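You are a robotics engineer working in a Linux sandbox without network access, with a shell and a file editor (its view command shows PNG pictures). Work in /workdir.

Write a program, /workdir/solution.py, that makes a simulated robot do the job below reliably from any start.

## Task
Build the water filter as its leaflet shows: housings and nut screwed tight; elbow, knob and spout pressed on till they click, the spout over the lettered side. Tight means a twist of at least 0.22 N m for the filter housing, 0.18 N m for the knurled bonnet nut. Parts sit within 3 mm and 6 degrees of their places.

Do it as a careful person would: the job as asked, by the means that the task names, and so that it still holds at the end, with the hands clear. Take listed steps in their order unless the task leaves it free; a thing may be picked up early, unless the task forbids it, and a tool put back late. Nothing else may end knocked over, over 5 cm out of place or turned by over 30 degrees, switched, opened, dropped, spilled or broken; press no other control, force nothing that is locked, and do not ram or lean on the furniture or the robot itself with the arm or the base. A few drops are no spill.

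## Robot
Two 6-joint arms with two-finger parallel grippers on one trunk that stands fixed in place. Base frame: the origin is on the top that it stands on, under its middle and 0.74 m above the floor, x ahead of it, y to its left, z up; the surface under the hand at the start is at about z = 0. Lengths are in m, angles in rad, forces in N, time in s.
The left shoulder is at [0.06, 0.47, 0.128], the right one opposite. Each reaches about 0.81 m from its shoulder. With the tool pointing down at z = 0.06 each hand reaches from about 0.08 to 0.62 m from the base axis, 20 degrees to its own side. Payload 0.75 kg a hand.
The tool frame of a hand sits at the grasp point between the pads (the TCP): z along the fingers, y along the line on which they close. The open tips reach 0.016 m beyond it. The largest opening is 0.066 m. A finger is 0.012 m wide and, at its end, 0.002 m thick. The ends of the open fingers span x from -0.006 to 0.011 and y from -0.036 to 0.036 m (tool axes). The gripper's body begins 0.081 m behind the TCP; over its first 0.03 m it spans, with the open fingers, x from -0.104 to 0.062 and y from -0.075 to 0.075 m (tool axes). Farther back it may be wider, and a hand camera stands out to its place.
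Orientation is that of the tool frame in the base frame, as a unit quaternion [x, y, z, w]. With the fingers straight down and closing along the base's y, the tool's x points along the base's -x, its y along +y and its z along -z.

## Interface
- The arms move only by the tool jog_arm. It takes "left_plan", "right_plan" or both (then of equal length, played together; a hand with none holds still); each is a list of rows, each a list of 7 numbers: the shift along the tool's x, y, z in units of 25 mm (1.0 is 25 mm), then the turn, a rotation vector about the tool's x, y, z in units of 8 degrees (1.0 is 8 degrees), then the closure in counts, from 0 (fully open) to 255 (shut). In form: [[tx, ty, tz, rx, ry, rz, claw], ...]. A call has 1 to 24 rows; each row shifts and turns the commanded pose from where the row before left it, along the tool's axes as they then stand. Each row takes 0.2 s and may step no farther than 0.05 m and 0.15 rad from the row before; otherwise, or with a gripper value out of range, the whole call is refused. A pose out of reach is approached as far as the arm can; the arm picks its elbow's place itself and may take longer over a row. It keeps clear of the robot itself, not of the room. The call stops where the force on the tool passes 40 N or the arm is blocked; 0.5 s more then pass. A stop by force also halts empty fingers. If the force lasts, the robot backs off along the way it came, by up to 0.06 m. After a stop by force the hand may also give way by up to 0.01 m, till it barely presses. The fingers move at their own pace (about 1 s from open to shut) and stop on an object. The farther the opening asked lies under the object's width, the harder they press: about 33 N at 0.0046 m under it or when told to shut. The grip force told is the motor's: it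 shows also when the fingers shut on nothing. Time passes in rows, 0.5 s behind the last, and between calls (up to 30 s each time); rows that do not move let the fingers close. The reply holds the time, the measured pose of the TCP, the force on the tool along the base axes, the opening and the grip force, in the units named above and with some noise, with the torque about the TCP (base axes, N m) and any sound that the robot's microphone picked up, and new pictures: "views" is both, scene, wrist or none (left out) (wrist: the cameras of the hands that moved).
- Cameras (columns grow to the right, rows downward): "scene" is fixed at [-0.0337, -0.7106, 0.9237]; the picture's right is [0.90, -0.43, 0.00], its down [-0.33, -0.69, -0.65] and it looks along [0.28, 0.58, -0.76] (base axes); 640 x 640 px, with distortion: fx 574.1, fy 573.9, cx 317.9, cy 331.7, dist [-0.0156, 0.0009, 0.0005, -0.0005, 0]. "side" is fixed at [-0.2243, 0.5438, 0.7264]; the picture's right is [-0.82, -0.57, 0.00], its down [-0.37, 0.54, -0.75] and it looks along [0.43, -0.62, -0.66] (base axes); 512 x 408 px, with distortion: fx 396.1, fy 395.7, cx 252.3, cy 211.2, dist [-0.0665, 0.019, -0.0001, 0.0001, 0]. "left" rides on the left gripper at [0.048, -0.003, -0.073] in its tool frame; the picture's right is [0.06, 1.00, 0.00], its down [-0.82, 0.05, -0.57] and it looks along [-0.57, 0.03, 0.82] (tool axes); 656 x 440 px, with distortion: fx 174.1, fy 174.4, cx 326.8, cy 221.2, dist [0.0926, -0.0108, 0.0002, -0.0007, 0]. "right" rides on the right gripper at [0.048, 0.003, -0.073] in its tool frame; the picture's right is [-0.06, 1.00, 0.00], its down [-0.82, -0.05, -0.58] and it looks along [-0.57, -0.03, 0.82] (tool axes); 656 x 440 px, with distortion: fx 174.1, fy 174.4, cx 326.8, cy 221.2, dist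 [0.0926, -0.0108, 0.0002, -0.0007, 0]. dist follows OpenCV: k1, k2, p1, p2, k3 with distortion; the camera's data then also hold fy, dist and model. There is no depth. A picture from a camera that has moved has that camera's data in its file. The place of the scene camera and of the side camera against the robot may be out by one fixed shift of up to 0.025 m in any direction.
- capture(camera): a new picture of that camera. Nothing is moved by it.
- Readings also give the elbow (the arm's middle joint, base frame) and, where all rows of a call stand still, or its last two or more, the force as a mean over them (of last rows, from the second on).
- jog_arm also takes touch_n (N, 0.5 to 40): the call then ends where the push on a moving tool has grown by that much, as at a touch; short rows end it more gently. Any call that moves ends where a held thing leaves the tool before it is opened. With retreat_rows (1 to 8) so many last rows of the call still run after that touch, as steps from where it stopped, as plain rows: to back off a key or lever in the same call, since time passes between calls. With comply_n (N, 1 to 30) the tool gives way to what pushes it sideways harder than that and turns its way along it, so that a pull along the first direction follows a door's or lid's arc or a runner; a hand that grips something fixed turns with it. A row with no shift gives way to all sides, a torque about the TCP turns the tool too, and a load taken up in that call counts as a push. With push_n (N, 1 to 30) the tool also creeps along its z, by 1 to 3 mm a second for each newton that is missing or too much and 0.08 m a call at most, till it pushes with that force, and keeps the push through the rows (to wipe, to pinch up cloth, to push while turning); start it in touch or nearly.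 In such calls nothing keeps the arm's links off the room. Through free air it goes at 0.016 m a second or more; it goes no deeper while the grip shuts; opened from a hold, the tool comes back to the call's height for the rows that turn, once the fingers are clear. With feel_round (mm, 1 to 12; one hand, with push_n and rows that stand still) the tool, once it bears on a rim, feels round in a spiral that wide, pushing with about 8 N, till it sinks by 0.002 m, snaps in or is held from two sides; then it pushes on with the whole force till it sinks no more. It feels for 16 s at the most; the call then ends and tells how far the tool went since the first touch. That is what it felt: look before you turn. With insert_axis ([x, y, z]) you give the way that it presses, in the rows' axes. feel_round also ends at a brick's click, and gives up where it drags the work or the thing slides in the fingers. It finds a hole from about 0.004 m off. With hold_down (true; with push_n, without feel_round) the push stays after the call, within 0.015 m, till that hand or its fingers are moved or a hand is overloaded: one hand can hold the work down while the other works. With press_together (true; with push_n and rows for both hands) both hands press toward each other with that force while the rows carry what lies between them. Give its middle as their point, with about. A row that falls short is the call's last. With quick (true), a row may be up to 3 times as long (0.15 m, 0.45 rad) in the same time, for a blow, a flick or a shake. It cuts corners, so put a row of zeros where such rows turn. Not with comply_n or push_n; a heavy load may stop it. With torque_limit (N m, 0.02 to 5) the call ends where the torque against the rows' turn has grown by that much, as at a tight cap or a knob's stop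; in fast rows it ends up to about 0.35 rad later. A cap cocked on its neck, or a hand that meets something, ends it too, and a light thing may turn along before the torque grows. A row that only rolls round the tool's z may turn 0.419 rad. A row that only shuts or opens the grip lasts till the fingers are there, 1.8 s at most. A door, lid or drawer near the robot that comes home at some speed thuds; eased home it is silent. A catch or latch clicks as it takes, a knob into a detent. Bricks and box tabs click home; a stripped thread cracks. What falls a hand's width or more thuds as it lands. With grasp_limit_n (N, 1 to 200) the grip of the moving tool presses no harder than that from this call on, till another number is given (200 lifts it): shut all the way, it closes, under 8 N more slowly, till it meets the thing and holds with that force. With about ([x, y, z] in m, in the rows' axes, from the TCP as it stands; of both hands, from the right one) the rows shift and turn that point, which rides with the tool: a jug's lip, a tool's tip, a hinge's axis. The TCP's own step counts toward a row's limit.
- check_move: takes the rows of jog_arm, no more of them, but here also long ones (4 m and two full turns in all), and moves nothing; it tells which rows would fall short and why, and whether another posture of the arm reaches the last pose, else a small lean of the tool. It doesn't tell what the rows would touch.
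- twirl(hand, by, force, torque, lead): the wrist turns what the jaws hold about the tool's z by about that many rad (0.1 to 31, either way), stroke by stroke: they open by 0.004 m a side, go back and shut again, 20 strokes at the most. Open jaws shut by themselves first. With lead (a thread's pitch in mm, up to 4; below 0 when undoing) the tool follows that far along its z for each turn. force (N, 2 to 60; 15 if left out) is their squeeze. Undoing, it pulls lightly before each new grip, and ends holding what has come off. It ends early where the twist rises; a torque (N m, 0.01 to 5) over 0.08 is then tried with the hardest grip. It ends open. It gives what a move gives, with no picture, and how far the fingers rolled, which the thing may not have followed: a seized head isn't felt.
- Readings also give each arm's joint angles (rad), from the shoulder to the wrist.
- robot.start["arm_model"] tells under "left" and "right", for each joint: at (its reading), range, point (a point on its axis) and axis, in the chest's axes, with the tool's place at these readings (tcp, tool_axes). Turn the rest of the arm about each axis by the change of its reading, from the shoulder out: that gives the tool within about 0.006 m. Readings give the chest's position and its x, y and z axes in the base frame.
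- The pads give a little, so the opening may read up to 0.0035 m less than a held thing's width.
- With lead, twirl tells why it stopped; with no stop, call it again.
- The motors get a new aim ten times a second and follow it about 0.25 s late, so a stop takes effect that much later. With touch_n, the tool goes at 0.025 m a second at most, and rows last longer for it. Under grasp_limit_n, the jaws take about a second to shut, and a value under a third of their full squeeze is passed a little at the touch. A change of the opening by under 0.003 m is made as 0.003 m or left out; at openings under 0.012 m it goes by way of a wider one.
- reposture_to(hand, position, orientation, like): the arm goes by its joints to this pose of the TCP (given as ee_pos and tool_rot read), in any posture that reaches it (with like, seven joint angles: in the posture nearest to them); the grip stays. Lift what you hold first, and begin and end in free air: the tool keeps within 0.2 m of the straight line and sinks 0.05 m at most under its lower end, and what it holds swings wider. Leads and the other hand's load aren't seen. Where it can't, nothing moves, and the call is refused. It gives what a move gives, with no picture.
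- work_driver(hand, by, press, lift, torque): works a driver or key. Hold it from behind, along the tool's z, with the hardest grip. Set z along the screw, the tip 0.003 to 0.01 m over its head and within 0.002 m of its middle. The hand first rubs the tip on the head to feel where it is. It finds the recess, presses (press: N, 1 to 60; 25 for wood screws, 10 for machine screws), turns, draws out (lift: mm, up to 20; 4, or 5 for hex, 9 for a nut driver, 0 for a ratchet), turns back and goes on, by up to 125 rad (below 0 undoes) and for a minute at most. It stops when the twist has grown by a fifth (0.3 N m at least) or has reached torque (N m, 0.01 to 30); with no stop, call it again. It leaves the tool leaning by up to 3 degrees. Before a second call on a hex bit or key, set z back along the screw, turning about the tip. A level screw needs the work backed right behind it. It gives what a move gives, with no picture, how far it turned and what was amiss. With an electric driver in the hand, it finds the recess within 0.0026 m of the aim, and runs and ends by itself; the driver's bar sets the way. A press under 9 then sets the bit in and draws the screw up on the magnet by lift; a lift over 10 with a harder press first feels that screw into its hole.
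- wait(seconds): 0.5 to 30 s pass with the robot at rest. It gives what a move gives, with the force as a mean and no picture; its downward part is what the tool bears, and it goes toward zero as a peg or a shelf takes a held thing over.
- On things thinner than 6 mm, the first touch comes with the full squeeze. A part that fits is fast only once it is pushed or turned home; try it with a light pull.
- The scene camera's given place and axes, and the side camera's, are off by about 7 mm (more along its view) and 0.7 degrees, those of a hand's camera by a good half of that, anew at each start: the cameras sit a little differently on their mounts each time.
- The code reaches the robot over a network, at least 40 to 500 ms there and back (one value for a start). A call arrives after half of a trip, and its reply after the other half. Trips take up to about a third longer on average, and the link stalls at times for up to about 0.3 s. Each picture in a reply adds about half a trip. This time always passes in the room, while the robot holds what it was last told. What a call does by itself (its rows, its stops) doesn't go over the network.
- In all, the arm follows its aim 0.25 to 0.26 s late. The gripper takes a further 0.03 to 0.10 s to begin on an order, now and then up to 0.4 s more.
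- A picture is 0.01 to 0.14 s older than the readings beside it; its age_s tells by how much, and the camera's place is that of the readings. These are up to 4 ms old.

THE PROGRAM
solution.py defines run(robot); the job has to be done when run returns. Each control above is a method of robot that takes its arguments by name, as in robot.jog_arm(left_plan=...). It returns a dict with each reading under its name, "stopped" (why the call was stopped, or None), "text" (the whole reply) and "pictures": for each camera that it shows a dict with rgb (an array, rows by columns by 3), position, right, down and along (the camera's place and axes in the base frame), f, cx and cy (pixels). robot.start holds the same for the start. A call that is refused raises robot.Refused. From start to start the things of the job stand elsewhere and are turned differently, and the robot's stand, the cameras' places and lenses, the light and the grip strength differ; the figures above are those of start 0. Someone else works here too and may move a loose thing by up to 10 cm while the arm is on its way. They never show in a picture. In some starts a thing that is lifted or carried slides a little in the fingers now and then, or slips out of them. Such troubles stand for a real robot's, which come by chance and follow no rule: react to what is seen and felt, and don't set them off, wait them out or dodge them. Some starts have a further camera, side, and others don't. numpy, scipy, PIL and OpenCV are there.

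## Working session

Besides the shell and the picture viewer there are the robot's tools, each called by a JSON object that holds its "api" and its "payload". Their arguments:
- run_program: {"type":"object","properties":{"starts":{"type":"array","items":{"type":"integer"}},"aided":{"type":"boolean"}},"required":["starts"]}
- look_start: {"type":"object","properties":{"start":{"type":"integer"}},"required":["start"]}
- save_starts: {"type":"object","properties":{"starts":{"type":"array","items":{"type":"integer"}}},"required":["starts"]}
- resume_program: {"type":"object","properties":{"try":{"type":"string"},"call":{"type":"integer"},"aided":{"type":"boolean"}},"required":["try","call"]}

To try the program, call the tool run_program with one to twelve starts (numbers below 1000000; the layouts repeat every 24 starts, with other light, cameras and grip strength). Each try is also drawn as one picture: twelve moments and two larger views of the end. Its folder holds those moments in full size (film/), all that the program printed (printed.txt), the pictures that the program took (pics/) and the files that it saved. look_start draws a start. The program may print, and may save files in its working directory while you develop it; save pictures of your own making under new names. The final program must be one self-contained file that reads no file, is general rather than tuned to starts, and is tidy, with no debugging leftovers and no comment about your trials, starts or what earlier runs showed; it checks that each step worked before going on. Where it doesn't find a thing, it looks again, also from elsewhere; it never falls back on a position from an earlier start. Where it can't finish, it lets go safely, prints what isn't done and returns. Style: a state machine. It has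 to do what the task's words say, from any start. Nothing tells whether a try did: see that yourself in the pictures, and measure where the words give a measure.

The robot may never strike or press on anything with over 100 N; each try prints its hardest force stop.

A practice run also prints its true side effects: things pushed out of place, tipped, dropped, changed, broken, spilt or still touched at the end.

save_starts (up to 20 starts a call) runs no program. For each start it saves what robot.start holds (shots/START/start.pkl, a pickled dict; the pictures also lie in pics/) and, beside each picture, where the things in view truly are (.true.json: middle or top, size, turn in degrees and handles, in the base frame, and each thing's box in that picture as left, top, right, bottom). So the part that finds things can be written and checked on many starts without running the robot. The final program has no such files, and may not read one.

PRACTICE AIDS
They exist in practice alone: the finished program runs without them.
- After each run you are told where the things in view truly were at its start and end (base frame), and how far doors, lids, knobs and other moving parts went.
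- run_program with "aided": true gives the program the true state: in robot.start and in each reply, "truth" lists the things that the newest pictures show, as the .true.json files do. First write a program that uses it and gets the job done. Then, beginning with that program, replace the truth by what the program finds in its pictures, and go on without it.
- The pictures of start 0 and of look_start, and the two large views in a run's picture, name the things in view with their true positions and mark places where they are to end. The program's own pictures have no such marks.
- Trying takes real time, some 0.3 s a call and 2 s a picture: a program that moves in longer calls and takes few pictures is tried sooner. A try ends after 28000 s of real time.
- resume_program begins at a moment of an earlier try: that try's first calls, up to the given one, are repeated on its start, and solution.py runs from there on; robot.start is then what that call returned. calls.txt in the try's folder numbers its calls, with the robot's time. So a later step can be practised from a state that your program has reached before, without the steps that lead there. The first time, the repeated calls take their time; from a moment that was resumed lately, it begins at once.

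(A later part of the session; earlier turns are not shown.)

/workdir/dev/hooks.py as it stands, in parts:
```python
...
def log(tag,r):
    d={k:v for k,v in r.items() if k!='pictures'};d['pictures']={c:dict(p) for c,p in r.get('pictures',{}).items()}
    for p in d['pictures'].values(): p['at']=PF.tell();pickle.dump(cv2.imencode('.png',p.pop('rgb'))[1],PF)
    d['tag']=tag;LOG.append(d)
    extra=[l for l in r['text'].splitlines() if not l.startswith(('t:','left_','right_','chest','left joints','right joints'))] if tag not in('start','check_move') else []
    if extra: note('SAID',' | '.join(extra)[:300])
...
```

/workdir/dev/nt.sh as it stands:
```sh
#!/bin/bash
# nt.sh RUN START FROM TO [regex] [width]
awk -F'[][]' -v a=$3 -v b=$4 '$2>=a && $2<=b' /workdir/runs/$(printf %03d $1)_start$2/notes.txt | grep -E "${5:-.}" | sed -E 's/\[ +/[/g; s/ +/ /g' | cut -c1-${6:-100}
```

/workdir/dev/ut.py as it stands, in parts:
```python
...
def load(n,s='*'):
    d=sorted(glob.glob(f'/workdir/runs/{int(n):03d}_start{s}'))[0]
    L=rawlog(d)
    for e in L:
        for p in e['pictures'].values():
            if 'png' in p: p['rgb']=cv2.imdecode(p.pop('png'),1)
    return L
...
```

```bash
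cd /workdir && cat dev/hooks.py; dev/nt.sh 51 116 112 150 'travel|==|PLAN' 140
```

```text
# ======== development hooks
import resource,pickle,time,traceback,base64,zlib
np.set_printoptions(suppress=True,linewidth=200,precision=3)
LOG=[];SNAPS=[];CHECK={};NF=None;T0=time.time();N0=0
NAMES={'base':'filter base','rack':'fittings rack','check valve':'green check valve','elbow':'inlet elbow','gasket':'red gasket','sediment cartridge':'pleated sediment cartridge','carbon cartridge':'carbon cartridge','stopper':'cartridge stopper','housing':'filter housing','valve core':'brass valve core','bonnet nut':'knurled bonnet nut','knob':'blue tap knob','collar':'spout collar','spout':'gooseneck spout'}
def note(*a): print('[%d]'%(len(LOG)-1+N0),*a,file=NF,flush=True)
def log(tag,r):
    d={k:v for k,v in r.items() if k!='pictures'};d['pictures']={c:dict(p) for c,p in r.get('pictures',{}).items()}
    for p in d['pictures'].values(): p['at']=PF.tell();pickle.dump(cv2.imencode('.png',p.pop('rgb'))[1],PF)
    d['tag']=tag;LOG.append(d)
    extra=[l for l in r['text'].splitlines() if not l.startswith(('t:','left_','right_','chest','left joints','right joints'))] if tag not in('start','check_move') else []
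    if extra: note('SAID',' | '.join(extra)[:300])
class Proxy:
    def __init__(s,robot): s.robot=robot;s.start=robot.start;s.Refused=robot.Refused;log('start',s.start)
    def __getattr__(s,n):
        def f(**k):
            r=getattr(s.robot,n)(**k);log(n,r);LOG[-1]['args']=k;return r
        return f
def truths(kind,last=False):
    out=[]
    for e in LOG[::-1]:
        for t in e.get('truth') or []:
            if t['name']==NAMES[kind] and all(norm(np.subtract(t['centre'],o['centre']))>.02 for o in out): out.append(t)
        if last and e['pictures']: break
    return out
def tplace(kind,t):
    off={'elbow':[7.5,0,0],'spout':[0,20.5,0]}.get(kind,[0,0,0])
    return pose([*t['centre'][:2],t['foot_top_z'][0]])@spun(t['yaw']*DEG)@pose(np.array(off)*MM)
def snap(job,view,tag,part=None):
    part=part or job.part
    SNAPS.append(dict(i=view.index,arm=view.arm.name,errors=view.arm.errors.copy(),balance=view.arm.balance,tag=tag,part=job.room.things.index(part),things=[(t.kind,t.place) for t in job.room.things]))
    b=truths('base');p=truths(part.kind,True)
    if b and p and part.place is not None and tag!='close':
        t=min(p,key=lambda t:norm(t['centre']-part.middle()));B=tplace('base',b[0])
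        note('  TRUE',tag,np.round(carry(inverse(B),np.array(t['centre']))/MM,1),t['foot_top_z'],'yaw',t['yaw']-b[0]['yaw'],'tilt',t['tilt'],'| mine',np.round(carry(inverse(job.base.place),part.middle())/MM,1),round(tilt(part.place)/DEG),'| base',b[0]['centre'][:2],b[0]['yaw'])
_init=View.__init__
def _vi(s,*a): _init(s,*a);s.index=len(LOG)-1
View.__init__=_vi
def freeze(job):
    T=job.room.things
    def enc(v):
        if isinstance(v,Thing): return ('T',T.index(v))
        if isinstance(v,Arm): return ('A',job.arms.index(v))
        if isinstance(v,Step): return ('S',STEPS.index(v))
        if isinstance(v,View): return ('V',None)
        if isinstance(v,Plan): return ('P',enc(vars(v)))
        if isinstance(v,Grip): return ('G',vars(v))
        if isinstance(v,set): return ("E",[enc(x) for x in v])
        if isinstance(v,tuple): return ('U',[enc(x) for x in v])
        if isinstance(v,Shape): return ('W',v.solids[0].skin[:2])
        if isinstance(v,list): return ('L',[enc(x) for x in v if not isinstance(x,View)])
        if isinstance(v,dict): return ('D',[(enc(a),enc(b)) for a,b in v.items()])
        return ('V',copy.deepcopy(v))
    return dict(job={k:enc(v) for k,v in vars(job).items() if k not in('room','robot')},tours=job.room.tours,places=[t.place for t in T],arms=[{k:enc(v) for k,v in vars(a).items() if k!='robot'} for a in job.arms])
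def thaw(job,c):
    if "tried" not in c["job"]: job.tried={p for _,p in job.steps[:len(job.steps)-len(c["job"]["todo"][1])+1]}
    T=job.room.things
    def dec(e):
        k,v=e
        return Plan(**dec(v)) if k=='P' else set(map(dec,v)) if k=="E" else Grip(**v) if k=='G' else tuple(map(dec,v)) if k=='U' else Shape(Wires(*v)) if k=='W' else T[v] if k=='T' else job.arms[v] if k=='A' else STEPS[v] if k=='S' else [dec(x) for x in v] if k=='L' else {dec(a):dec(b) for a,b in v} if k=='D' else v
    for k,v in c['job'].items(): setattr(job,k,dec(v))
    for t,p in zip(T,c['places']): t.place=p
    for a,d in zip(job.arms,c['arms']): vars(a).update({k:dec(v) for k,v in d.items()})
    job.room.tours=c['tours'];return getattr(job,c['state'])
class Halt(BaseException): pass
def halt(job,name): return False
def checkpoint(job,state):
    CHECK[len(LOG)-1+N0]=dict(freeze(job),state=state.__name__);note('==',state.__name__,job.step.kind if job.step else '','t',LOG[-1].get('t'),'real',round(time.time()-T0),'cpu',round(time.process_time()),'MB',resource.getrusage(0).ru_maxrss//1000)
    if halt(job,state.__name__): raise Halt
RESUME=None
def resumed(job):
    global N0
    if RESUME: N0,c=pickle.loads(zlib.decompress(base64.b64decode(RESUME)));return thaw(job,c)
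def main(job): job.run()
def run(robot):
    global NF,PF
    PF=open('pngs.pkl','wb');NF=open('notes.txt','w');job=Job(Proxy(robot))
    try: main(job)
    except Halt: pass
    except Exception: note(traceback.format_exc());print(traceback.format_exc()[-70:])
    finally: PF.close();pickle.dump(LOG,open('log.pkl','wb'));pickle.dump(dict(snaps=SNAPS,check=CHECK),open('snaps.pkl','wb'))
[112] == choose check valve t 181.2 real 647 cpu 107 MB 294
[112] == choose_grip check valve t 181.2 real 647 cpu 107 MB 294
[114] PLAN check valve left 16.9 leeway 16.0 tips 0.5 lean 82 yaws 30 135 rest (array([357., -57., 3.]), 38)
[114] == approach check valve t None real 679 cpu 117 MB 294
[117] travel 14 margin -1 ends [30. 14.]
[123] == grasp check valve t 200.4 real 689 cpu 117 MB 294
[125] == set_down check valve t 204.1 real 695 cpu 117 MB 294
[126] travel 46 margin 2 ends [22. 23.]
[134] == choose check valve t 221.8 real 718 cpu 117 MB 294
[134] == search check valve t 221.8 real 718 cpu 117 MB 294
[135] travel 27 margin 12 ends [-111. 58.]
[139] travel 24 margin 14 ends [58. 37.]
[143] travel 18 margin 5 ends [35. 42.]
[146] travel 18 margin 9 ends [50. 37.]
[149] travel 36 margin 22 ends [58. 52.]
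```

```bash
cd /workdir && for r in 048 051 037; do grep -H "travel" runs/${r}_start*/notes.txt | sed -E 's/\[ +/[/g; s/ +/ /g; s/runs.//; s/.notes.txt//' | awk '{e=$7; gsub(/[\[\.]/,"",e); f=$8; gsub(/[\]\.]/,"",f); if (e+0<-8 || f+0<-8 || $5+0<-6) print}' ; done | cut -c1-70 | awk '{split($1,a,":"); n=a[2]; gsub(/[\[\]]/,"",n); if(n+0>5) print}' | head -70
```

```text
048_start116:[177] travel 15 margin -11 ends [28. 8.]
048_start116:[186] travel 8 margin -10 ends [8. 20.]
048_start118:[64] travel 34 margin -7 ends [58. 16.]
048_start118:[75] travel 50 margin -8 ends [15. 20.]
048_start118:[104] travel 7 margin 11 ends [-47. 50.]
048_start118:[174] travel 10 margin 6 ends [-41. 50.]
048_start118:[308] travel 18 margin 2 ends [-44. 50.]
048_start118:[378] travel 12 margin 5 ends [-46. 50.]
048_start118:[512] travel 11 margin 6 ends [-46. 50.]
048_start118:[582] travel 18 margin 2 ends [-47. 50.]
048_start119:[131] travel 32 margin -74 ends [-110. 37.]
048_start119:[183] travel 10 margin -50 ends [58. 58.]
048_start119:[232] travel 13 margin -50 ends [48. 58.]
048_start119:[279] travel 2 margin -50 ends [58. 58.]
048_start119:[370] travel 20 margin -50 ends [32. 58.]
048_start119:[489] travel 20 margin -50 ends [33. 58.]
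048_start119:[527] travel 3 margin -50 ends [58. 58.]
048_start119:[565] travel 2 margin -50 ends [58. 58.]
048_start121:[1200] travel 25 margin -50 ends [15. 23.]
048_start121:[1227] travel 5 margin -50 ends [50. 23.]
048_start121:[1255] travel 4 margin -50 ends [58. 23.]
048_start121:[1285] travel 5 margin -50 ends [58. 23.]
048_start121:[1316] travel 6 margin -50 ends [58. 23.]
048_start121:[1349] travel 6 margin -50 ends [58. 23.]
048_start121:[1382] travel 7 margin -50 ends [58. 23.]
048_start121:[1415] travel 7 margin -50 ends [58. 23.]
051_start116:[135] travel 27 margin 12 ends [-111. 58.]
051_start116:[238] travel 17 margin 0 ends [-113. 37.]
051_start117:[354] travel 18 margin 26 ends [-111. 37.]
051_start117:[443] travel 43 margin 14 ends [-110. 37.]
051_start117:[484] travel 13 margin 3 ends [-48. 50.]
051_start118:[119] travel 11 margin 5 ends [-49. 50.]
051_start118:[192] travel 9 margin 7 ends [-48. 50.]
051_start118:[329] travel 5 margin 15 ends [-48. 50.]
051_start118:[402] travel 8 margin 8 ends [-48. 50.]
051_start118:[539] travel 8 margin 8 ends [-47. 50.]
051_start118:[612] travel 5 margin 15 ends [-50. 50.]
051_start119:[236] travel 31 margin 5 ends [-110. 58.]
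051_start119:[330] travel 32 margin 5 ends [-111. 58.]
051_start119:[426] travel 33 margin 9 ends [-113. 58.]
051_start119:[473] travel 33 margin 6 ends [-108. 58.]
051_start119:[584] travel 29 margin -7 ends [14. 20.]
051_start120:[234] travel 6 margin 15 ends [-92. 37.]
051_start120:[311] travel 15 margin 3 ends [-112. 37.]
051_start120:[403] travel 15 margin 7 ends [-23. 58.]
051_start121:[141] travel 16 margin 6 ends [-33. 58.]
051_start123:[209] travel 43 margin 3 ends [-88. 37.]
051_start123:[257] travel 43 margin 4 ends [-88. 37.]
051_start123:[306] travel 32 margin 5 ends [-87. 58.]
051_start123:[467] travel 43 margin 4 ends [-104. 37.]
051_start124:[332] travel 18 margin 5 ends [-91. 58.]
051_start125:[206] travel 13 margin -1 ends [-91. 37.]
051_start125:[402] travel 36 margin 14 ends [-13. 37.]
037_start103:[661] travel 47 margin -8 ends [27. 24.]
037_start107:[64] travel 24 margin -14 ends [58. 8.]
037_start107:[74] travel 7 margin -8 ends [12. 20.]
037_start108:[1074] travel 18 margin -7 ends [23. 37.]
037_start110:[632] travel 17 margin 3 ends [-81. 37.]
037_start110:[713] travel 31 margin 2 ends [-74. 58.]
037_start111:[218] travel 4 margin 15 ends [-29. 50.]
037_start111:[357] travel 6 margin 14 ends [-100. 37.]
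037_start111:[742] travel 19 margin -1 ends [-92. 37.]
```

View /workdir/runs/051_start119/film.png

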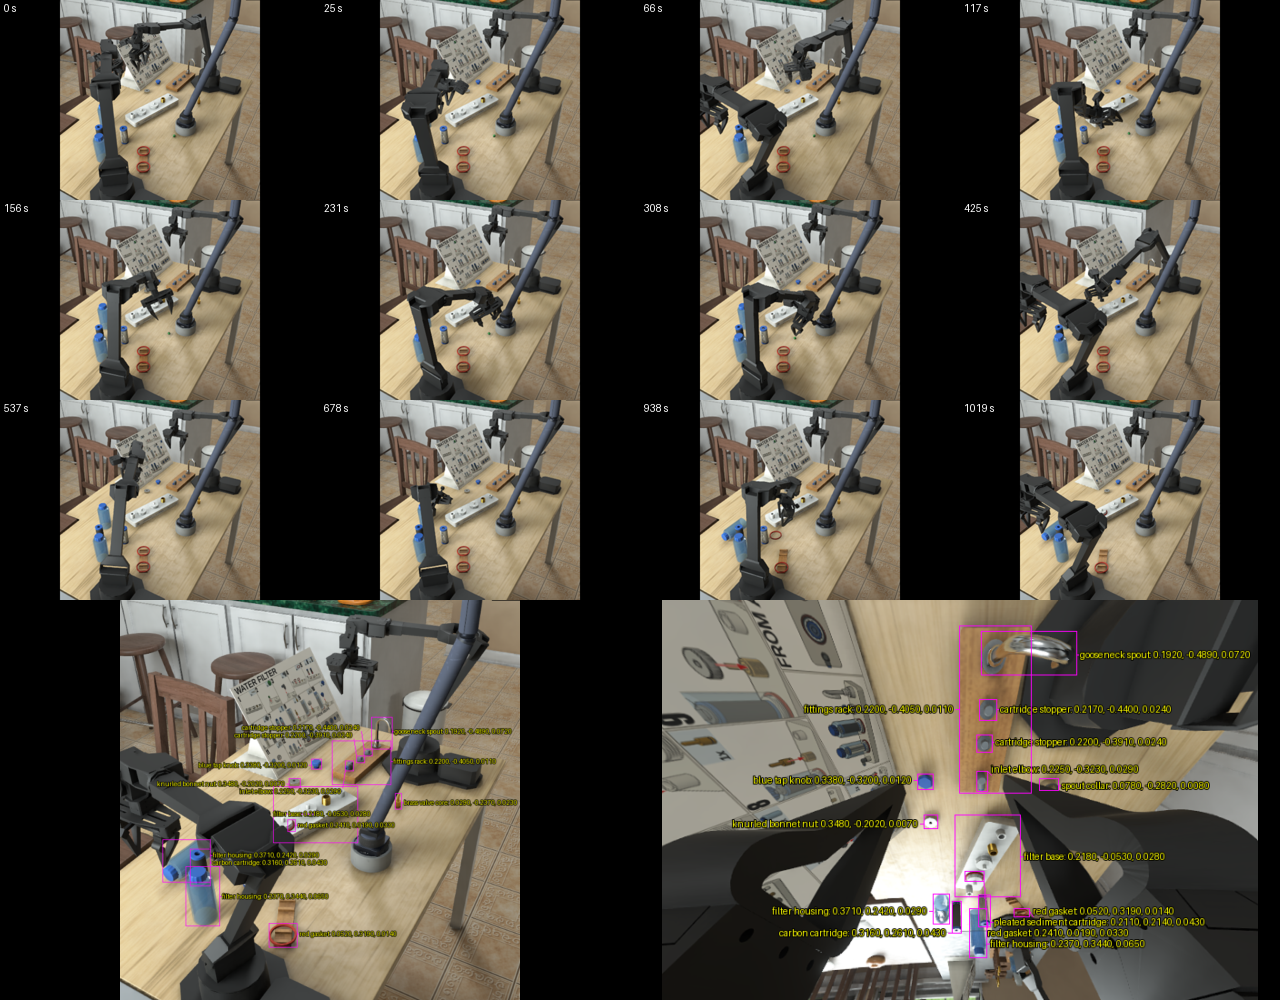

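```bash
cd /workdir/dev && export OMP_NUM_THREADS=1 OPENBLAS_NUM_THREADS=1 && cat > _x.py <<'E'
import pickle,sys
for s in (116,119):
    L=pickle.load(open(f'/workdir/runs/051_start{s}/log.pkl','rb'));last=None
    for i,e in enumerate(L):
        h=[(t['centre'],t['tilt']) for t in e.get('truth') or [] if t['name']=='filter housing' and t['centre'][0]>.36]
        if h and e['pictures']:
            if last is None or h!=last[1]: print(s,last and last[0],i,e.get('t'),h)
            last=(i,h)
E
python _x.py; ./nt.sh 51 119 420 480 'travel|==|PLAN' 100
```

```text
116 None 0 0.0 [([0.451, 0.221, 0.065], 0)]
116 128 141 235.4 [([0.426, 0.293, 0.029], 90)]
119 None 0 0.0 [([0.365, 0.165, 0.065], 0)]
119 416 432 697.0 [([0.371, 0.242, 0.029], 90)]
[425] == choose check valve t 682.5 real 1373 cpu 210 MB 302
[425] == search check valve t 682.5 real 1373 cpu 210 MB 302
[426] travel 33 margin 9 ends [-113. 58.]
[430] travel 24 margin 14 ends [58. 37.]
[434] travel 18 margin 6 ends [37. 42.]
[437] travel 18 margin 7 ends [45. 37.]
[440] travel 37 margin 12 ends [37. 58.]
[444] travel 18 margin 31 ends [58. 58.]
[447] travel 18 margin 11 ends [58. 34.]
[448] == choose check valve t 726.5 real 1418 cpu 213 MB 303
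[448] == choose_grip check valve t 726.5 real 1418 cpu 213 MB 303
[450] PLAN check valve right 7.8 leeway 16.0 tips 0.5 lean 52 yaws 90 -90 rest (array([380., 19., 1.
[450] == approach check valve t None real 1480 cpu 234 MB 303
[451] travel 13 margin 1 ends [34. 28.]
[458] == grasp check valve t 756.8 real 1489 cpu 234 MB 303
[460] == set_down check valve t 760.8 real 1493 cpu 234 MB 303
[463] travel 35 margin 0 ends [28. 23.]
[472] == choose check valve t 776.6 real 1511 cpu 234 MB 304
[472] == search check valve t 776.6 real 1511 cpu 234 MB 304
[473] travel 33 margin 6 ends [-108. 58.]
[477] travel 14 margin 14 ends [58. 37.]
[480] travel 18 margin 6 ends [37. 42.]
```

```bash
cd /workdir/dev && cat ed.py mk.py ov.py _t.py; cat ../src/b_shapes.py
```

```text
def sub(f,a,b):
    import glob
    f=glob.glob('/workdir/src/%s_*.py'%f)[0] if len(f)==1 else f
    t=open(f).read();assert t.count(a)==1,(f,a,t.count(a));open(f,'w').write(t.replace(a,b))
def cut(f,a,z,b):
    """replaces from a up to (not including) z"""
    import glob
    f=glob.glob('/workdir/src/%s_*.py'%f)[0] if len(f)==1 else f
    t=open(f).read();assert t.count(a)==1,(f,a,t.count(a));i=t.index(a);j=t.index(z,i+len(a)) if z else len(t);open(f,'w').write(t[:i]+b+t[j:])
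from lib import *
import os
# close-up groups with truth -> data/cu_RUN_START.pkl
for d in sorted(glob.glob('/workdir/runs/%03d_start*'%int(sys.argv[1]))):
    if not os.path.exists(d+'/pngs.pkl'): print('no pngs',d);continue
    L=rawlog(d);S=pickle.load(open(d+'/snaps.pkl','rb'))['snaps'];A=mkarms(L[0]);groups=[];prev=None
    for n in S:
        if n['tag']!='close': prev=None;continue
        key=(n['part'],n['things'][n['part']][1].tobytes())
        if key!=prev: groups.append([])
        groups[-1].append(n);prev=key
    out=[]
    for g in groups:
        kind,place=g[0]['things'][g[0]['part']];t=Thing(kind,place);views=[];T=[]
        for n in g:
            e=L[n['i']];a=copy.copy(A[n['arm']]);a.errors=n['errors'];a.balance=n['balance'];p=e['pictures'][a.name];p['rgb']=cv2.imdecode(p['png'],1)
            v=mkview(e,a);c=v.pixels(carry(inverse(v.camera()),t.middle())).astype(int);r=int(60+t.shape.radius*2500)
            im=np.zeros_like(v.rgb);sl=np.s_[max(c[1]-r,0):c[1]+r,max(c[0]-r,0):c[0]+r];im[:]=np.median(v.rgb[sl].reshape(-1,3),0);im[sl]=v.rgb[sl]
            dd={k:x for k,x in vars(v).items() if k not in('free','rgb','arm')};dd['arm']={k:x for k,x in vars(a).items() if k!='robot'};dd['png']=cv2.imencode('.png',im)[1];views.append(dd)
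            T+=[x for x in e.get('truth') or []];del p['rgb']
        out.append(dict(name='%s %s #%d'%(os.path.basename(d),kind,g[-1]['i']),things=g[0]['things'],part=g[0]['part'],views=views,truth=T))
    pickle.dump(out,open('/workdir/data/cu_%s.pkl'%os.path.basename(d),'wb'));print(d,len(out))
from lib import *
import lib;lib.note=lambda *a:0
ims=[]
for g in groups(sys.argv[1]):
    s,p=identify(g.views,g.part,g.others)
    row=[lab(overlay(v,[Thing(g.part.kind,p)],3,240,mask=False),'%s %.2f'%(g.name[-4:],s)) for v in g.views];ims+=row+[row[0]*0]*(3-len(row));print(g.name,np.round(p[:3,3]/MM))
sheet(ims,6)
from lib import *
ims=[]
for g in groups(sys.argv[1]):
    row=[lab(crop(v,g.part,int(sys.argv[2]),int(sys.argv[3])),g.name[9:12]+g.name[g.name.index('#'):]+' t%s'%(g.truth and g.truth['tilt'])) for v in g.views]
    ims+=row+[row[0]*0]*(3-len(row))
sheet(ims,6)
# ------------------------------------------------------------------ shapes
# A solid gives its outline (points, tangents as long as the points lie apart,
# outward normals), tells what it hides from an eye and how far points are from it.


class Lathe:
    """A body of revolution, by its (radius, height) corners in MM from the bottom up."""

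    def __init__(self, corners, colour=None, at=(0, 0, 0), axes=np.eye(3), rims=True):
        self.corners = np.array(corners, float) * MM
        self.colour, self.place = colour, pose(np.array(at) * MM, axes)
        self.sides = np.diff(self.corners, axis=0)
        self.faces = unit(self.sides[:, ::-1] * [1, -1])
        between = unit(np.vstack([self.faces[:1], self.faces]) + np.vstack([self.faces, self.faces[-1:]]))
        between[0] += (0, 1)
        self.rims = [self.circle(corner, normal) for corner, normal in zip(self.corners, between)
                     if rims and corner[0] > 0]
        self.hull = np.vstack([self.circle(corner, X)[0] for corner in self.corners])
        self.skin = np.hstack([self.circle(corner + side / 2, face)[:, ::2]
                               for corner, side, face in zip(self.corners, self.sides, self.faces)])

    @staticmethod
    def circle(corner, normal):
        count = 2 * int(np.clip(corner[0] / MM, 6, 20))
        angles = np.arange(count) * 2 * np.pi / count
        out = np.c_[np.cos(angles), np.sin(angles), 0 * angles]
        return np.array([out * corner[0] + Z * corner[1], np.cross(Z, out) * corner[0] * angles[1],
                         out * normal[0] + Z * normal[1]])

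    def outline(self, eye):
        lines = [np.zeros((3, 0, 3))] + self.rims
        for corner, side, face in zip(self.corners, self.sides, self.faces):
            grazing = (corner @ face - eye[2] * face[1]) / (face[0] * norm(eye[:2]) + 1e-12)
            if face[0] < 0.9 or abs(grazing) > 0.95:
                continue
            count = int(np.clip(norm(side) / (4 * MM), 1, 12))
            along = corner + (np.arange(count)[:, None] + 0.5) / count * side
            flat = np.array(np.broadcast_arrays(along, side / count, face))
            for sign in (-1, 1):
                angle = np.arctan2(eye[1], eye[0]) + sign * np.arccos(grazing)
                lines.append(flat @ [[np.cos(angle), np.sin(angle), 0], Z])
        return np.hstack(lines)

    def facets(self):
        """Its surface as quadrilaterals, in the axes of its shape."""
        out = np.array([turn(Z * angle * DEG)[:, 0] for angle in range(0, 361, 15)])
        net = carry(self.place, self.corners[:, :1, None] * out + self.corners[:, 1:, None] * Z)
        return np.stack([net[:-1, :-1], net[:-1, 1:], net[1:, 1:], net[1:, :-1]], 2).reshape(-1, 4, 3)

    def hides(self, points, eye):
        (x, y, z), (dx, dy, dz) = points.T, (eye - points).T
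        hidden = np.zeros(len(points), bool)
        with np.errstate(all="ignore"):
            for (r0, z0), (r1, z1) in zip(self.corners, self.corners[1:]):
                if z0 == z1:
                    t = (z0 - z) / dz
                    r = np.hypot(x + t * dx, y + t * dy)
                    hidden |= (t > 0) & (t < 1) & ((r - r0) * (r - r1) < 0)
                    continue
                slope = (r1 - r0) / (z1 - z0)
                r, dr = r0 + slope * (z - z0), slope * dz
                a, b = dx * dx + dy * dy - dr * dr, x * dx + y * dy - r * dr
                root = np.sqrt(b * b - a * (x * x + y * y - r * r))
                for t in ((-b - root) / a, (-b + root) / a):
                    hidden |= (t > 0) & (t < 1) & ((z + t * dz - z0) * (z + t * dz - z1) < 0)
        return hidden

    def distance(self, points):
        (radius, top), bottom = self.corners.max(0), self.corners[:, 1].min()
        return outside(np.c_[norm(points[:, :2]) - radius,
                             np.maximum(points[:, 2] - top, bottom - points[:, 2])])


class Slab:
    """A plate with rounded corners: length, width, corner radius, bottom and top in MM."""

    def __init__(self, length, width, corner, bottom, top, colour=None, at=(0, 0, 0), axes=np.eye(3)):
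        self.half = np.array([length, width, top - bottom]) * MM / 2
        self.colour = colour
        self.place = pose(np.array(at) * MM, axes) @ pose(Z * (top + bottom) * MM / 2)
        rim, corner = [], corner * MM
        for side in range(4):
            out, along, _ = turn(Z * side * np.pi / 2).T
            depth, span = self.half[side % 2], self.half[1 - side % 2] - corner
            steps, step = np.linspace(-span, span, int(span / (3.5 * MM)) + 2, retstep=True)
            rim += [(out * depth + along * s, along * step, out + Z) for s in steps]
            for angle in np.array([22.5, 45, 67.5]) * DEG:
                normal = turn(Z * angle) @ out
                rim.append((out * (depth - corner) + along * span + normal * corner,
                            np.cross(Z, normal) * corner * 0.4, normal + Z))
        self.rims = np.tile(np.array(rim).transpose(1, 0, 2), (1, 2, 1))
        self.rims[0, :, 2] = np.repeat([self.half[2], -self.half[2]], len(rim))
        self.hull = self.rims[0]
        spots = [(u, v, 1) for u in np.linspace(-0.9, 0.9, 12) for v in (-0.75, 0.75)]
        self.skin = np.array(np.broadcast_arrays(spots * self.half, X, Z))

    def outline(self, eye):
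        return self.rims

    def hides(self, points, eye):
        with np.errstate(all="ignore"):
            a, b = (-self.half - points) / (eye - points), (self.half - points) / (eye - points)
        return np.maximum(np.minimum(a, b).max(1), 0) < np.minimum(np.maximum(a, b).min(1), 1)

    def distance(self, points):
        return outside(abs(points) - self.half)


class Wires:
    """Edges that hide nothing, by points on them and the tangents there."""

    def __init__(self, points, tangents):
        self.colour, self.place, self.hull = None, pose(), points
        self.skin = np.array(np.broadcast_arrays(points, tangents, Z))

    def outline(self, eye):
        return self.skin

    def hides(self, points, eye):
        return np.zeros(len(points), bool)


def outside(excess):
    """The signed distance from a box, given how far points lie beyond its sides."""
    return norm(np.maximum(excess, 0)) + np.minimum(excess.max(1), 0)


def wire(start, end):
    count = int(norm(end - start) / 3.5)
    return Wires(np.linspace(start, end, count + 2)[1:-1] * MM, (end - start) / count * MM)


def rod(radius, bottom, top, colour=None, **placing):
    return Lathe([(0, bottom), (radius, bottom), (radius, top), (0, top)], colour, **placing)


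def face(radius, bore, height, colour=None):
    return Lathe([(radius, height), (bore, height)], colour)


class Shape:
    """Solids joined into one thing. Its z is its axis, its origin the middle of its foot."""

    def __init__(self, *solids, peg=0, tilts=(90, 180)):
        self.solids = solids
        self.peg = peg * MM    # how deep it stands in a hole of the rack
        self.tilts = tilts     # at which it comes to rest if it falls over, in degrees
        self.hull = np.vstack([carry(s.place, np.vstack([s.hull, s.skin[0]])) for s in solids])
        self.middle = (self.hull.min(0) + self.hull.max(0)) / 2
        self.radius = norm(self.hull - self.middle).max()
        self.round = all(isinstance(s, Lathe) for s in solids) and norm(self.middle[:2]) < MM
        self.colours = {s.colour for s in solids if s.colour}
        self.shiny = self.colours <= {"steel"}

    def falls(self):
        """The places, other than upright, in which it can rest on a flat top, its middle over the origin."""
        hinges = [Y] if self.round else [unit(self.middle * [side, side, 0]) for side in (-1, 1)]
        places = [pose(axes=turn(hinge * angle * DEG)) @ pose(-self.middle)
                  for angle in self.tilts for hinge in hinges[:1 if angle == 180 else 2]]
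        return [raised(place, -carry(place, self.hull)[:, 2].min()) for place in places]

    def hides(self, points, eye):
        hidden = np.zeros(len(points), bool)
        for solid in self.solids:
            back = inverse(solid.place)
            hidden |= solid.hides(carry(back, points), carry(back, eye))
        return hidden

    def distance(self, points):
        return np.min([s.distance(carry(inverse(s.place), points)) for s in self.solids], axis=0)

    def gather(self, solids, lines, eye):
        """Joins lines of the solids; gives points, tangents, normals and which of them the eye sees."""
        points = np.vstack([carry(s.place, line[0]) for s, line in zip(solids, lines)])
        tangents, normals = np.hstack([line[1:] @ s.place[:3, :3].T for s, line in zip(solids, lines)])
        return points, tangents, normals, ~self.hides(points + normals * 0.3 * MM, eye)

    def outline(self, eye):
        lines = [s.outline(carry(inverse(s.place), eye)) for s in self.solids]
        points, tangents, _, seen = self.gather(self.solids, lines, eye)
        return points[seen], tangents[seen]

    def patches(self, eye, up):
        """Points of known colour that the eye sees, with their colours' names."""
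        points, _, normals, seen = self.gather(self.solids, [s.skin for s in self.solids], eye)
        colours = np.concatenate([[s.colour or ""] * s.skin.shape[1] for s in self.solids])
        seen &= (colours != "") & ((colours != "steel") | (normals @ up > 0.75))    # elsewhere steel mirrors the table
        return points[seen], colours[seen]


def socket(x, radius, bore, top, colour=None):
    return Lathe([(radius, 30), (radius, top), (bore, top)], colour, at=(x, 0, 0))


def boss(x):
    return Lathe([(23, 30), (23, 44), (5.1, 44), (5.1, 56), (0, 56)], at=(x, 0, 0))


def cartridge(colour):
    cap = [(6.8, 0), (17, 0), (17, 6), (6.8, 6)]
    return Shape(Lathe(cap, "blue"), Lathe([(16.5, 6), (16.5, 30), (16.5, 55), (16.5, 79)], colour, rims=False),
                 Lathe(cap, "blue", at=(0, 0, 79)), tilts=[90])


def gooseneck():
    """The spout's tube: up from the sleeve, then over toward -y and down again."""
    angles = np.linspace(0, np.pi, 8)
    bends = np.vstack([(0, 0, 39), np.c_[0 * angles, 26 * np.cos(angles) - 26, 97 + 26.5 * np.sin(angles)],
                       (0, -52, 87)])
    for start, step in zip(bends, np.diff(bends, axis=0)):
        yield Lathe([(5, 0), (5, norm(step))], at=start, rims=False,
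                    axes=turn(X * np.arctan2(-step[1], step[2])))


INLET, SEDIMENT, CARBON, TAP, OUTLET = -134, -76, 9, 74, 130    # MM along the base
FINGER_EDGES = np.array([[(7.6, 34.66, 17.0), (15.9, 52.78, -24.3)], [(5.6, 32.82, 16.8), (-5.2, 33.13, 13.0)],
                         [(-2.15, 33.08, 14.5), (-22.4, 38.75, -40.65)]])
OPEN_FINGERS = Shape(*[wire(*ends * [1, side, 1]) for ends in FINGER_EDGES for side in (-1, 1)])
STOPPER_TOP = Lathe([(0, 85), (12.6, 85), (12.6, 87.1), (6.2, 87.1), (6.1, 98), (0, 98)], "grey")    # on a cartridge
SHAPES = {
    "robot": Shape(rod(54, 0, 65), rod(40, 65, 115), rod(30, 115, 800, at=(-12, 0, 0)),
                   *[rod(radius, 0, top, at=(60, y, 0)) for y in (-470, 470) for radius, top in ((108, 15), (70, 160))]),
    "leaflet": Shape(Slab(300, 425, 2, -3, 0, "pale", at=(63, 0, 136), axes=turn(Y * -65 * DEG))),
    "base": Shape(Slab(310, 90, 10.5, 3, 30, "pale"), boss(SEDIMENT), boss(CARBON), socket(INLET, 11, 6.55, 54),
                  socket(TAP, 11.5, 7.9, 52, "brass"), socket(OUTLET, 10.5, 6.7, 46)),
    "rack": Shape(Slab(230, 84, 4, 0, 22, "brown")),
    "check valve": Shape(Lathe([(0, 0), (5.6, 0), (5.6, 8.5), (3.4, 12), (0, 12)], "green")),
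    "elbow": Shape(rod(5.8, 0, 11, "grey"), Lathe([(0, 11), (8.6, 11), (8.6, 33.5), (7.2, 35), (0, 35)], "grey"),
                   rod(7, 0, 21, "grey", at=(0, 0, 26), axes=turn(Y * -90 * DEG)),
                   rod(5.2, 21, 24, "blue", at=(0, 0, 26), axes=turn(Y * -90 * DEG)), peg=11),
    "gasket": Shape(Lathe([(24.5, 0), (29, 0), (29, 5), (24.5, 5), (24.5, 0)], "red"), tilts=[30]),
    "sediment cartridge": cartridge("pale"),
    "carbon cartridge": cartridge("black"),
    "stopper": Shape(rod(4.7, 0, 8.7, "grey"), rod(12.6, 8.7, 11.5, "grey"),
                     Lathe([(6.4, 11.5), (6.3, 22), (0, 22)], "grey"), peg=9, tilts=(48, 124, 180)),
    "housing": Shape(Lathe([(27.5, 0), (28.9, 112.2), (0, 116)], "glass", rims=False), Lathe([(0, 0), (27.5, 0)]),
                     Lathe([(18.7, 115.2), (17.2, 130), (0, 130)], "blue")),
    "valve core": Shape(rod(7.5, 0, 23.1, "brass", rims=False), face(7.5, 3.1, 23.1, "brass"),
                        rod(3.1, 23.1, 46, "brass", rims=False), tilts=[90]),
    "bonnet nut": Shape(Lathe([(0, 8.5), (3.9, 8.5), (12.3, 8.5), (12.3, 0), (16.5, 0), (16.5, 13), (3.9, 13),
                               (0, 13)], "steel")),
    "knob": Shape(Lathe([(3.4, 0), (9, 0), (9, 11.8), (14, 11.8), (14, 20), (12, 23), (0, 23)], "blue"),
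                  tilts=(62, 90, 180)),
    "collar": Shape(Lathe([(11.3, 0), (18, 0), (15, 16), (11.3, 16), (11.3, 0)], "steel"), tilts=(100, 180)),
    "spout": Shape(rod(5.5, 0, 14), rod(15.5, 14, 19), rod(8.5, 19, 39), *gooseneck(), peg=14, tilts=[96]),
}


class Thing:
    """Something on the table; its place is None while it is not known."""

    def __init__(self, kind, place=None):
        self.kind, self.shape, self.place = kind, SHAPES[kind], place

    def middle(self):
        return carry(self.place, self.shape.middle)

    def distance(self, points):
        return self.shape.distance(carry(inverse(self.place), points))

    def hides(self, points, eye):
        hidden = np.zeros(len(points), bool)
        near = norm(np.cross(unit(points - eye), self.middle() - eye)) < self.shape.radius
        if near.any():
            back = inverse(self.place)
            hidden[near] = self.shape.hides(carry(back, points[near]), carry(back, eye))
        return hidden


def finger_corners(gap, side):
    """Corners round one finger and its slide, in the tool's axes."""
    corners = [(x, gap / 2 / MM + y, z) for xs, ys, z in
               (((-5, 7), (0, 2), 16), ((-27, 23), (6, 35), -56), ((-18, 21), (8, 38), -81))
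               for x in xs for y in ys]
    return np.array(corners) * [1, side, 1] * MM
```

```bash
cd /workdir && cat src/c_vision.py; ls -la data runs/051_start11[68]/*.pkl
```

```text
# ------------------------------------------------------------------ vision

EDGE_NOISE = 0.5                                           # pixels
STILL = np.zeros((1, 3))                                   # no shift but nought
VIEW_NOISE = np.array([0.3 * MM] * 3 + [0.0015] * 3)       # what calibration leaves in a camera's pose


def ramp(value, low, high):
    return np.clip((value - low) / (high - low), 0, 1)


def colour_map(rgb, colour):
    """How much each pixel has the named colour, from 0 to 1."""
    red, green, blue = cv2.split(cv2.GaussianBlur(rgb.astype(np.float32), (0, 0), 0.8))

    def over(a, b):
        return (a - b) / (a + b + 20)

    warmth = over(red, blue)
    return {
        "blue": lambda: ramp(warmth, -0.08, -0.22),
        "glass": lambda: ramp(warmth, 0.04, -0.04),
        "red": lambda: ramp(over(red, green), 0.16, 0.26),
        "green": lambda: ramp(over(green, np.maximum(red, blue)), 0.01, 0.1),
        "brass": lambda: ramp(over(green, blue), 0.18, 0.3),
        "brown": lambda: ramp(abs(over(red, green) - 0.13), 0.06, 0.03),
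        "pale": lambda: ramp(abs(warmth), 0.17, 0.07) * ramp(green, 50, 90),
        "grey": lambda: ramp(abs(warmth + 0.02), 0.14, 0.07) * ramp(green, 210, 160),
        "steel": lambda: ramp(abs(warmth), 0.15, 0.08),
        "black": lambda: ramp(green, 100, 60),
    }[colour]()


class View:
    """One picture of a hand camera, with the readings that place it."""

    def __init__(self, picture, arm):
        self.arm, self.joints, self.gap, self.rgb = arm, arm.joints, arm.gap, picture["rgb"]
        left, _, right = np.linalg.svd(np.c_[picture["right"], picture["down"], picture["along"]])
        self.mount = inverse(arm.forward(arm.joints)) @ pose(picture["position"], left @ right)
        self.focus = np.array([picture["f"], picture.get("fy", picture["f"])])
        self.centre = np.array([picture["cx"], picture["cy"]])
        self.distortion = picture.get("dist", [0] * 5)
        self.free = self.beside_fingers()
        self.heed = 1    # how much the edges count, pixel by pixel

    def heeding(self, mask):
        """The same view, in which edges outside the mask count for little."""
        view = copy.copy(self)
        view.heed = 0.25 + 0.75 * mask
        return view

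    def tool(self):
        return self.arm.tool(self.joints)

    def camera_in_tool(self):
        error = self.arm.errors[6:12]
        return pose(self.mount[:3, 3] + error[:3], turn(error[3:]) @ self.mount[:3, :3])

    def camera(self):
        return self.tool() @ self.camera_in_tool()

    def pixels(self, points):
        """Where points given in the camera's axes lie in the picture."""
        depth = np.maximum(points[..., 2], 1e-4)
        a, b = points[..., 0] / depth, points[..., 1] / depth
        k1, k2, p1, p2, k3 = self.distortion
        square = np.minimum(a * a + b * b, 5)
        gain = 1 + square * (k1 + square * (k2 + square * k3)) + np.clip(2 * (p1 * b + p2 * a), -0.1, 0.1)
        return np.stack([a * gain + p2 * square, b * gain + p1 * square], -1) * self.focus + self.centre

    def polygon(self, points):
        """The convex outline in the picture of points given in the camera's axes."""
        return cv2.convexHull(np.clip(self.pixels(points), -2000, 2000).round().astype(np.int32))

    def beside_fingers(self):
        covered = np.zeros(self.rgb.shape[:2], np.uint8)
        for side in (-1, 1):
            corners = carry(inverse(self.camera_in_tool()), finger_corners(self.gap, side))
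            for piece in (corners[:8], corners[4:]):
                cv2.fillConvexPoly(covered, self.polygon(piece), 1)
        return 1 - cv2.dilate(covered, np.ones((7, 7))).astype(np.float32)

    @lru_cache(6)
    def lab(self):
        lab = cv2.cvtColor(self.rgb.astype(np.float32) / 255, cv2.COLOR_RGB2Lab)
        return cv2.GaussianBlur(lab * np.float32([1, 1.5, 1.5]), (0, 0), 0.6)

    @lru_cache(12)
    def edge_map(self, blur):
        """The direction of the edges as (cos, sin) of twice its angle, shorter where they are faint."""
        smooth = cv2.GaussianBlur(self.lab(), (0, 0), 0.6)
        gx, gy = cv2.Sobel(smooth, -1, 1, 0) / 8, cv2.Sobel(smooth, -1, 0, 1) / 8
        xx, xy, yy = (sum(cv2.split(product)) for product in (gx * gx, gx * gy, gy * gy))
        weight = self.free * self.heed / (xx + yy + 6)
        return cv2.GaussianBlur(cv2.merge([(xx - yy) * weight, 2 * xy * weight, self.free]), (0, 0), blur)

    @lru_cache(20)
    def colour_map(self, colour):
        return colour_map(self.rgb * self.arm.balance, colour) * self.free

    def nearest_edges(self, pixels, normals, reach):
        """How far along each normal the likeliest edge lies, and how strong it is."""
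        steps = np.arange(-reach - 1, reach + 1.01, 0.5)
        lines = pixels[:, None] + steps[:, None] * normals[:, None]
        across = (normals[:, ::-1] * [1, -1])[:, None]
        profile = sum(sample(self.lab(), lines + s * across, cv2.INTER_CUBIC) for s in (-1, 0, 1)) / 3
        slope = norm(profile[:, 2:] - profile[:, :-2])
        before, here, after, steps = slope[:, :-2], slope[:, 1:-1], slope[:, 2:], steps[2:-2]
        strength = here * ((here >= before) & (here > after) & (here > 0.8))
        offsets = steps + np.clip((before - after) / np.minimum(before - 2 * here + after, -1e-6), -1, 1) / 4
        best = (strength / (strength + 4) * np.exp(-2 * (steps / reach) ** 2)).argmax(1)
        rows = np.arange(len(best))
        return offsets[rows, best], strength[rows, best]


def sample(image, pixels, method=cv2.INTER_LINEAR):
    return cv2.remap(image, pixels.astype(np.float32), None, method)


def unhidden(points, place, eye, others):
    points = carry(place, points)
    points = points + unit(eye - points) * 1.5 * MM
    seen = np.ones(len(points), bool)
    for other in others:
        seen &= ~other.hides(points, eye)
    return seen


def trace(view, shape, place, others):
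    """The outline as the view should show it: points, their pixels, normals and weights."""
    camera = view.camera()
    points, tangents = shape.outline(carry(inverse(place), camera[:3, 3]))
    seen = unhidden(points, place, camera[:3, 3], others)
    points, tangents, into = points[seen], tangents[seen], inverse(camera) @ place
    pixels = view.pixels(carry(into, points))
    along = (view.pixels(carry(into, points + tangents / 100)) - pixels) * 100
    return points, pixels, unit(along)[:, ::-1] * [-1, 1], np.minimum(norm(along) / 3, 1)


def match(view, shape, place, shifts, others=(), blur=1.0):
    """For each shift of the place: sums of edge match, its weight, colour match and its weight."""
    camera = view.camera()
    into, moves = inverse(camera) @ place, (shifts @ camera[:3, :3])[:, None].astype(np.float32)
    sums = np.zeros((4, len(shifts)))
    points, _, normals, weights = trace(view, shape, place, others)
    if len(points):
        found = sample(view.edge_map(blur), view.pixels(carry(into, points).astype(np.float32) + moves))
        nx, ny = normals.T
        sums[0] = found[..., 0] @ (weights * (nx * nx - ny * ny)) + found[..., 1] @ (weights * 2 * nx * ny)
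        sums[1] = found[..., 2] @ weights
    points, colours = shape.patches(carry(inverse(place), camera[:3, 3]), place[2, :3])
    seen = unhidden(points, place, camera[:3, 3], others)
    for colour in set(colours[seen]):
        pixels = view.pixels(carry(into, points[seen & (colours == colour)]).astype(np.float32) + moves)
        sums[2] += sample(view.colour_map(colour), pixels).sum(1)
        sums[3] += sample(view.free, pixels).sum(1)
    return sums


def likeness(views, shape, place, shifts=STILL, others=(), blur=1.0):
    """How well the pictures show the shape at each shift of the place, from 0 to 1."""
    edges, length, colour, area = sum(match(view, shape, place, shifts, others, blur) for view in views)
    if not shape.colours:
        return edges / (length + 5)
    return edges / (length + 5) * (0.2 + 0.8 * colour / (area + 1))


def evidence(view, shape, place, frame, others, reach):
    """What a view tells of a twist of the shape in the frame: information matrix and vector."""
    points, pixels, normals, weights = trace(view, shape, place, others)
    if not len(points):
        return np.zeros((6, 6)), np.zeros(6)
    offsets, strength = view.nearest_edges(pixels, normals, reach)
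    weights = weights * sample(view.free, pixels[None])[0] * strength / (strength + 3)
    weights = weights / (1 + (offsets / (0.3 * reach)) ** 2) / EDGE_NOISE ** 2
    into, points = inverse(view.camera()) @ frame, carry(inverse(frame) @ place, points)
    slopes = np.array([((view.pixels(carry(into @ from_twist(step), points)) - pixels) * normals).sum(1)
                       for step in np.eye(6) * 1e-5]) / 1e-5
    information, pull = (slopes * weights) @ slopes.T, slopes @ (weights * offsets)
    eye = inverse(into)[:3, 3]
    lever = np.eye(6)
    lever[:3, 3:] = np.cross(eye, np.eye(3)).T
    noise = (lever * VIEW_NOISE ** 2) @ lever.T
    depth = (points.mean(0) - eye) * 0.2 / max(norm(pixels - pixels.mean(0)).mean(), 1)    # blur alters sizes
    noise[:3, :3] += np.outer(depth, depth)
    damping = np.linalg.inv(np.eye(6) + information @ noise)
    return damping @ information, damping @ pull


def fit(views, shape, place, slack, others=(), frame=None, start=None, reaches=(4, 3, 2, 2, 2)):
    """Moves the shape onto the pictures' edges; gives its place and the information on it.

    slack is how far it is expected to lie from the given place, in MM and degrees
    along the axes of the frame. The search begins at start, if that is given.
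    """
    frame = pose(place[:3, 3]) if frame is None else frame
    local, prior = inverse(frame) @ place, np.diag((np.array(slack) * np.repeat([MM, DEG], 3)) ** -2.0)
    moved = frame if start is None else start @ inverse(local)
    for reach in reaches:
        parts = [evidence(view, shape, moved @ local, moved, others, reach) for view in views]
        information = sum(part[0] for part in parts)
        pull = sum(part[1] for part in parts) - prior @ to_twist(inverse(frame) @ moved)
        moved = moved @ from_twist(np.linalg.solve(information + prior, pull))
    return from_twist(to_twist(moved @ local)), information


def sketch(view, shape, place):
    """The shape's outline drawn onto the edges that this view shows, so that the thing can be known again."""
    points, pixels, normals, weights = trace(view, shape, place, ())
    offsets, strength = view.nearest_edges(pixels, normals, 4)
    into = inverse(view.camera()) @ place
    across = np.c_[normals, 0 * offsets] * carry(into, points)[:, 2:] / view.focus[0]
    weights = weights * sample(view.free, pixels[None])[0] * ramp(strength, 1, 5)
    return Shape(Wires(points + (across * offsets[:, None]) @ into[:3, :3],
                       (np.cross(Z, across) * 3 * weights[:, None]) @ into[:3, :3]))


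def portrait(view, shape, place, corner, size):
    """Draws the shape into a square of the picture: how it covers each pixel, times powers of its normal there."""
    facets = carry(inverse(view.camera()) @ place, np.vstack([solid.facets() for solid in shape.solids]))
    normals = unit(np.cross(facets[:, 2] - facets[:, 0], facets[:, 3] - facets[:, 1]))
    outlines = ((view.pixels(facets) - corner) * 4 + 1.5).round().astype(np.int32)
    canvas = np.zeros((4 * size, 4 * size, 4), np.float32)
    for index in np.argsort(-norm(facets.mean(1))):
        if facets[index, 0] @ normals[index] < 0:
            cv2.fillConvexPoly(canvas, outlines[index], (1, *normals[index]))
    layers = [canvas[..., a] * canvas[..., b] for a in range(4) for b in range(a + 1)]
    return [cv2.GaussianBlur(cv2.resize(layer, (size, size), interpolation=cv2.INTER_AREA), (0, 0), 0.9)
            for layer in layers]


def misfit(view, shape, place, point):
    """How ill the outline and shading of a shape of one colour explain the blot that the view shows at a point."""
    point = carry(inverse(view.camera()), point)
    half = int(1.3 * shape.radius / norm(point) * view.focus[0]) + 5
    corner, square = view.pixels(point).round() - half, np.mgrid[:2 * half, :2 * half].T
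    blot, lab = sample(view.colour_map(*shape.colours), corner + square), sample(view.lab(), corner + square)
    layers = portrait(view, shape, place, corner, 2 * half)
    drawn, seen = (np.tensordot(image, square) / (image.sum() + 1e-9) for image in (layers[0], blot))
    layers = [sample(layer, square + drawn - seen) for layer in layers]
    terms = np.dstack([*layers, *np.gradient(layers[0]), cv2.Laplacian(layers[0], -1), square / half, 1 + 0 * blot])

    def remainder(terms, values):
        weights = np.linalg.solve(terms.T @ terms + 1e-3 * np.eye(terms.shape[1]), terms.T @ values)
        return np.log(np.sum((values - terms @ weights) ** 2) + 1)

    return remainder(terms[blot > 0.1], lab[blot > 0.1]) + remainder(terms[blot >= 0], lab[blot >= 0, 1:])


def grid(span, step, first=X, second=Y):
    steps = np.arange(-round(span / step), round(span / step) + 1) * step
    return (steps[:, None, None] * first + steps[:, None] * second).reshape(-1, 3)


def ranked(found):
    return sorted(found, key=lambda item: -item[0])


def slide(views, shape, places, shifts, others=(), blur=1.0):
    """The best shift of each of the places, as (likeness, place), best first."""
    found = []
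    for place in places:
        scores = likeness(views, shape, place, shifts, others, blur)
        found.append((scores.max(), pose(shifts[scores.argmax()]) @ place))
    return ranked(found)
-rw-r--r-- 1 agent agent  3487020 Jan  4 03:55 runs/051_start116/log.pkl
-rw-r--r-- 1 agent agent 85707107 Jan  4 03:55 runs/051_start116/pngs.pkl
-rw-r--r-- 1 agent agent   278813 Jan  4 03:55 runs/051_start116/snaps.pkl
-rw-r--r-- 1 agent agent  2855026 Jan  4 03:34 runs/051_start118/log.pkl
-rw-r--r-- 1 agent agent 83166349 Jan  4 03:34 runs/051_start118/pngs.pkl
-rw-r--r-- 1 agent agent   115158 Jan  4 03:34 runs/051_start118/snaps.pkl

data:
total 92928
drwxr-xr-x  2 agent agent     4096 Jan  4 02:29 .
drwxr-xr-x 11 agent agent     4096 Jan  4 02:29 ..
-rw-r--r--  1 agent agent  4274719 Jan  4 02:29 cu_048_start116.pkl
-rw-r--r--  1 agent agent  3886683 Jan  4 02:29 cu_048_start117.pkl
-rw-r--r--  1 agent agent   547428 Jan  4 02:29 cu_048_start118.pkl
-rw-r--r--  1 agent agent   173122 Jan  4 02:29 cu_048_start119.pkl
-rw-r--r--  1 agent agent  3612189 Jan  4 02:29 cu_048_start120.pkl
-rw-r--r--  1 agent agent 11551844 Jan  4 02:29 cu_048_start121.pkl
-rw-r--r--  1 agent agent  3413203 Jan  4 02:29 cu_048_start122.pkl
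-rw-r--r--  1 agent agent  3726132 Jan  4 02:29 cu_048_start123.pkl
-rw-r--r--  1 agent agent  3992327 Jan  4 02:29 cu_048_start124.pkl
-rw-r--r--  1 agent agent  3934035 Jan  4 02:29 cu_048_start125.pkl
-rw-r--r--  1 agent agent  1144088 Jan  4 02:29 cu_050_start116.pkl
-rw-r--r--  1 agent agent  1054405 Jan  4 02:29 cu_050_start117.pkl
-rw-r--r--  1 agent agent  1077437 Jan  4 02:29 cu_050_start118.pkl
-rw-r--r--  1 agent agent  1049936 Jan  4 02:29 cu_050_start119.pkl
-rw-r--r--  1 agent agent  5037795 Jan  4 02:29 cu_050_start120.pkl
-rw-r--r--  1 agent agent 16502592 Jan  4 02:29 cu_050_start121.pkl
-rw-r--r--  1 agent agent  4739196 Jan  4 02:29 cu_050_start122.pkl
-rw-r--r--  1 agent agent  5432764 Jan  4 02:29 cu_050_start123.pkl
-rw-r--r--  1 agent agent  7819149 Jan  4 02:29 cu_050_start124.pkl
-rw-r--r--  1 agent agent 12144146 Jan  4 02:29 cu_050_start125.pkl
```

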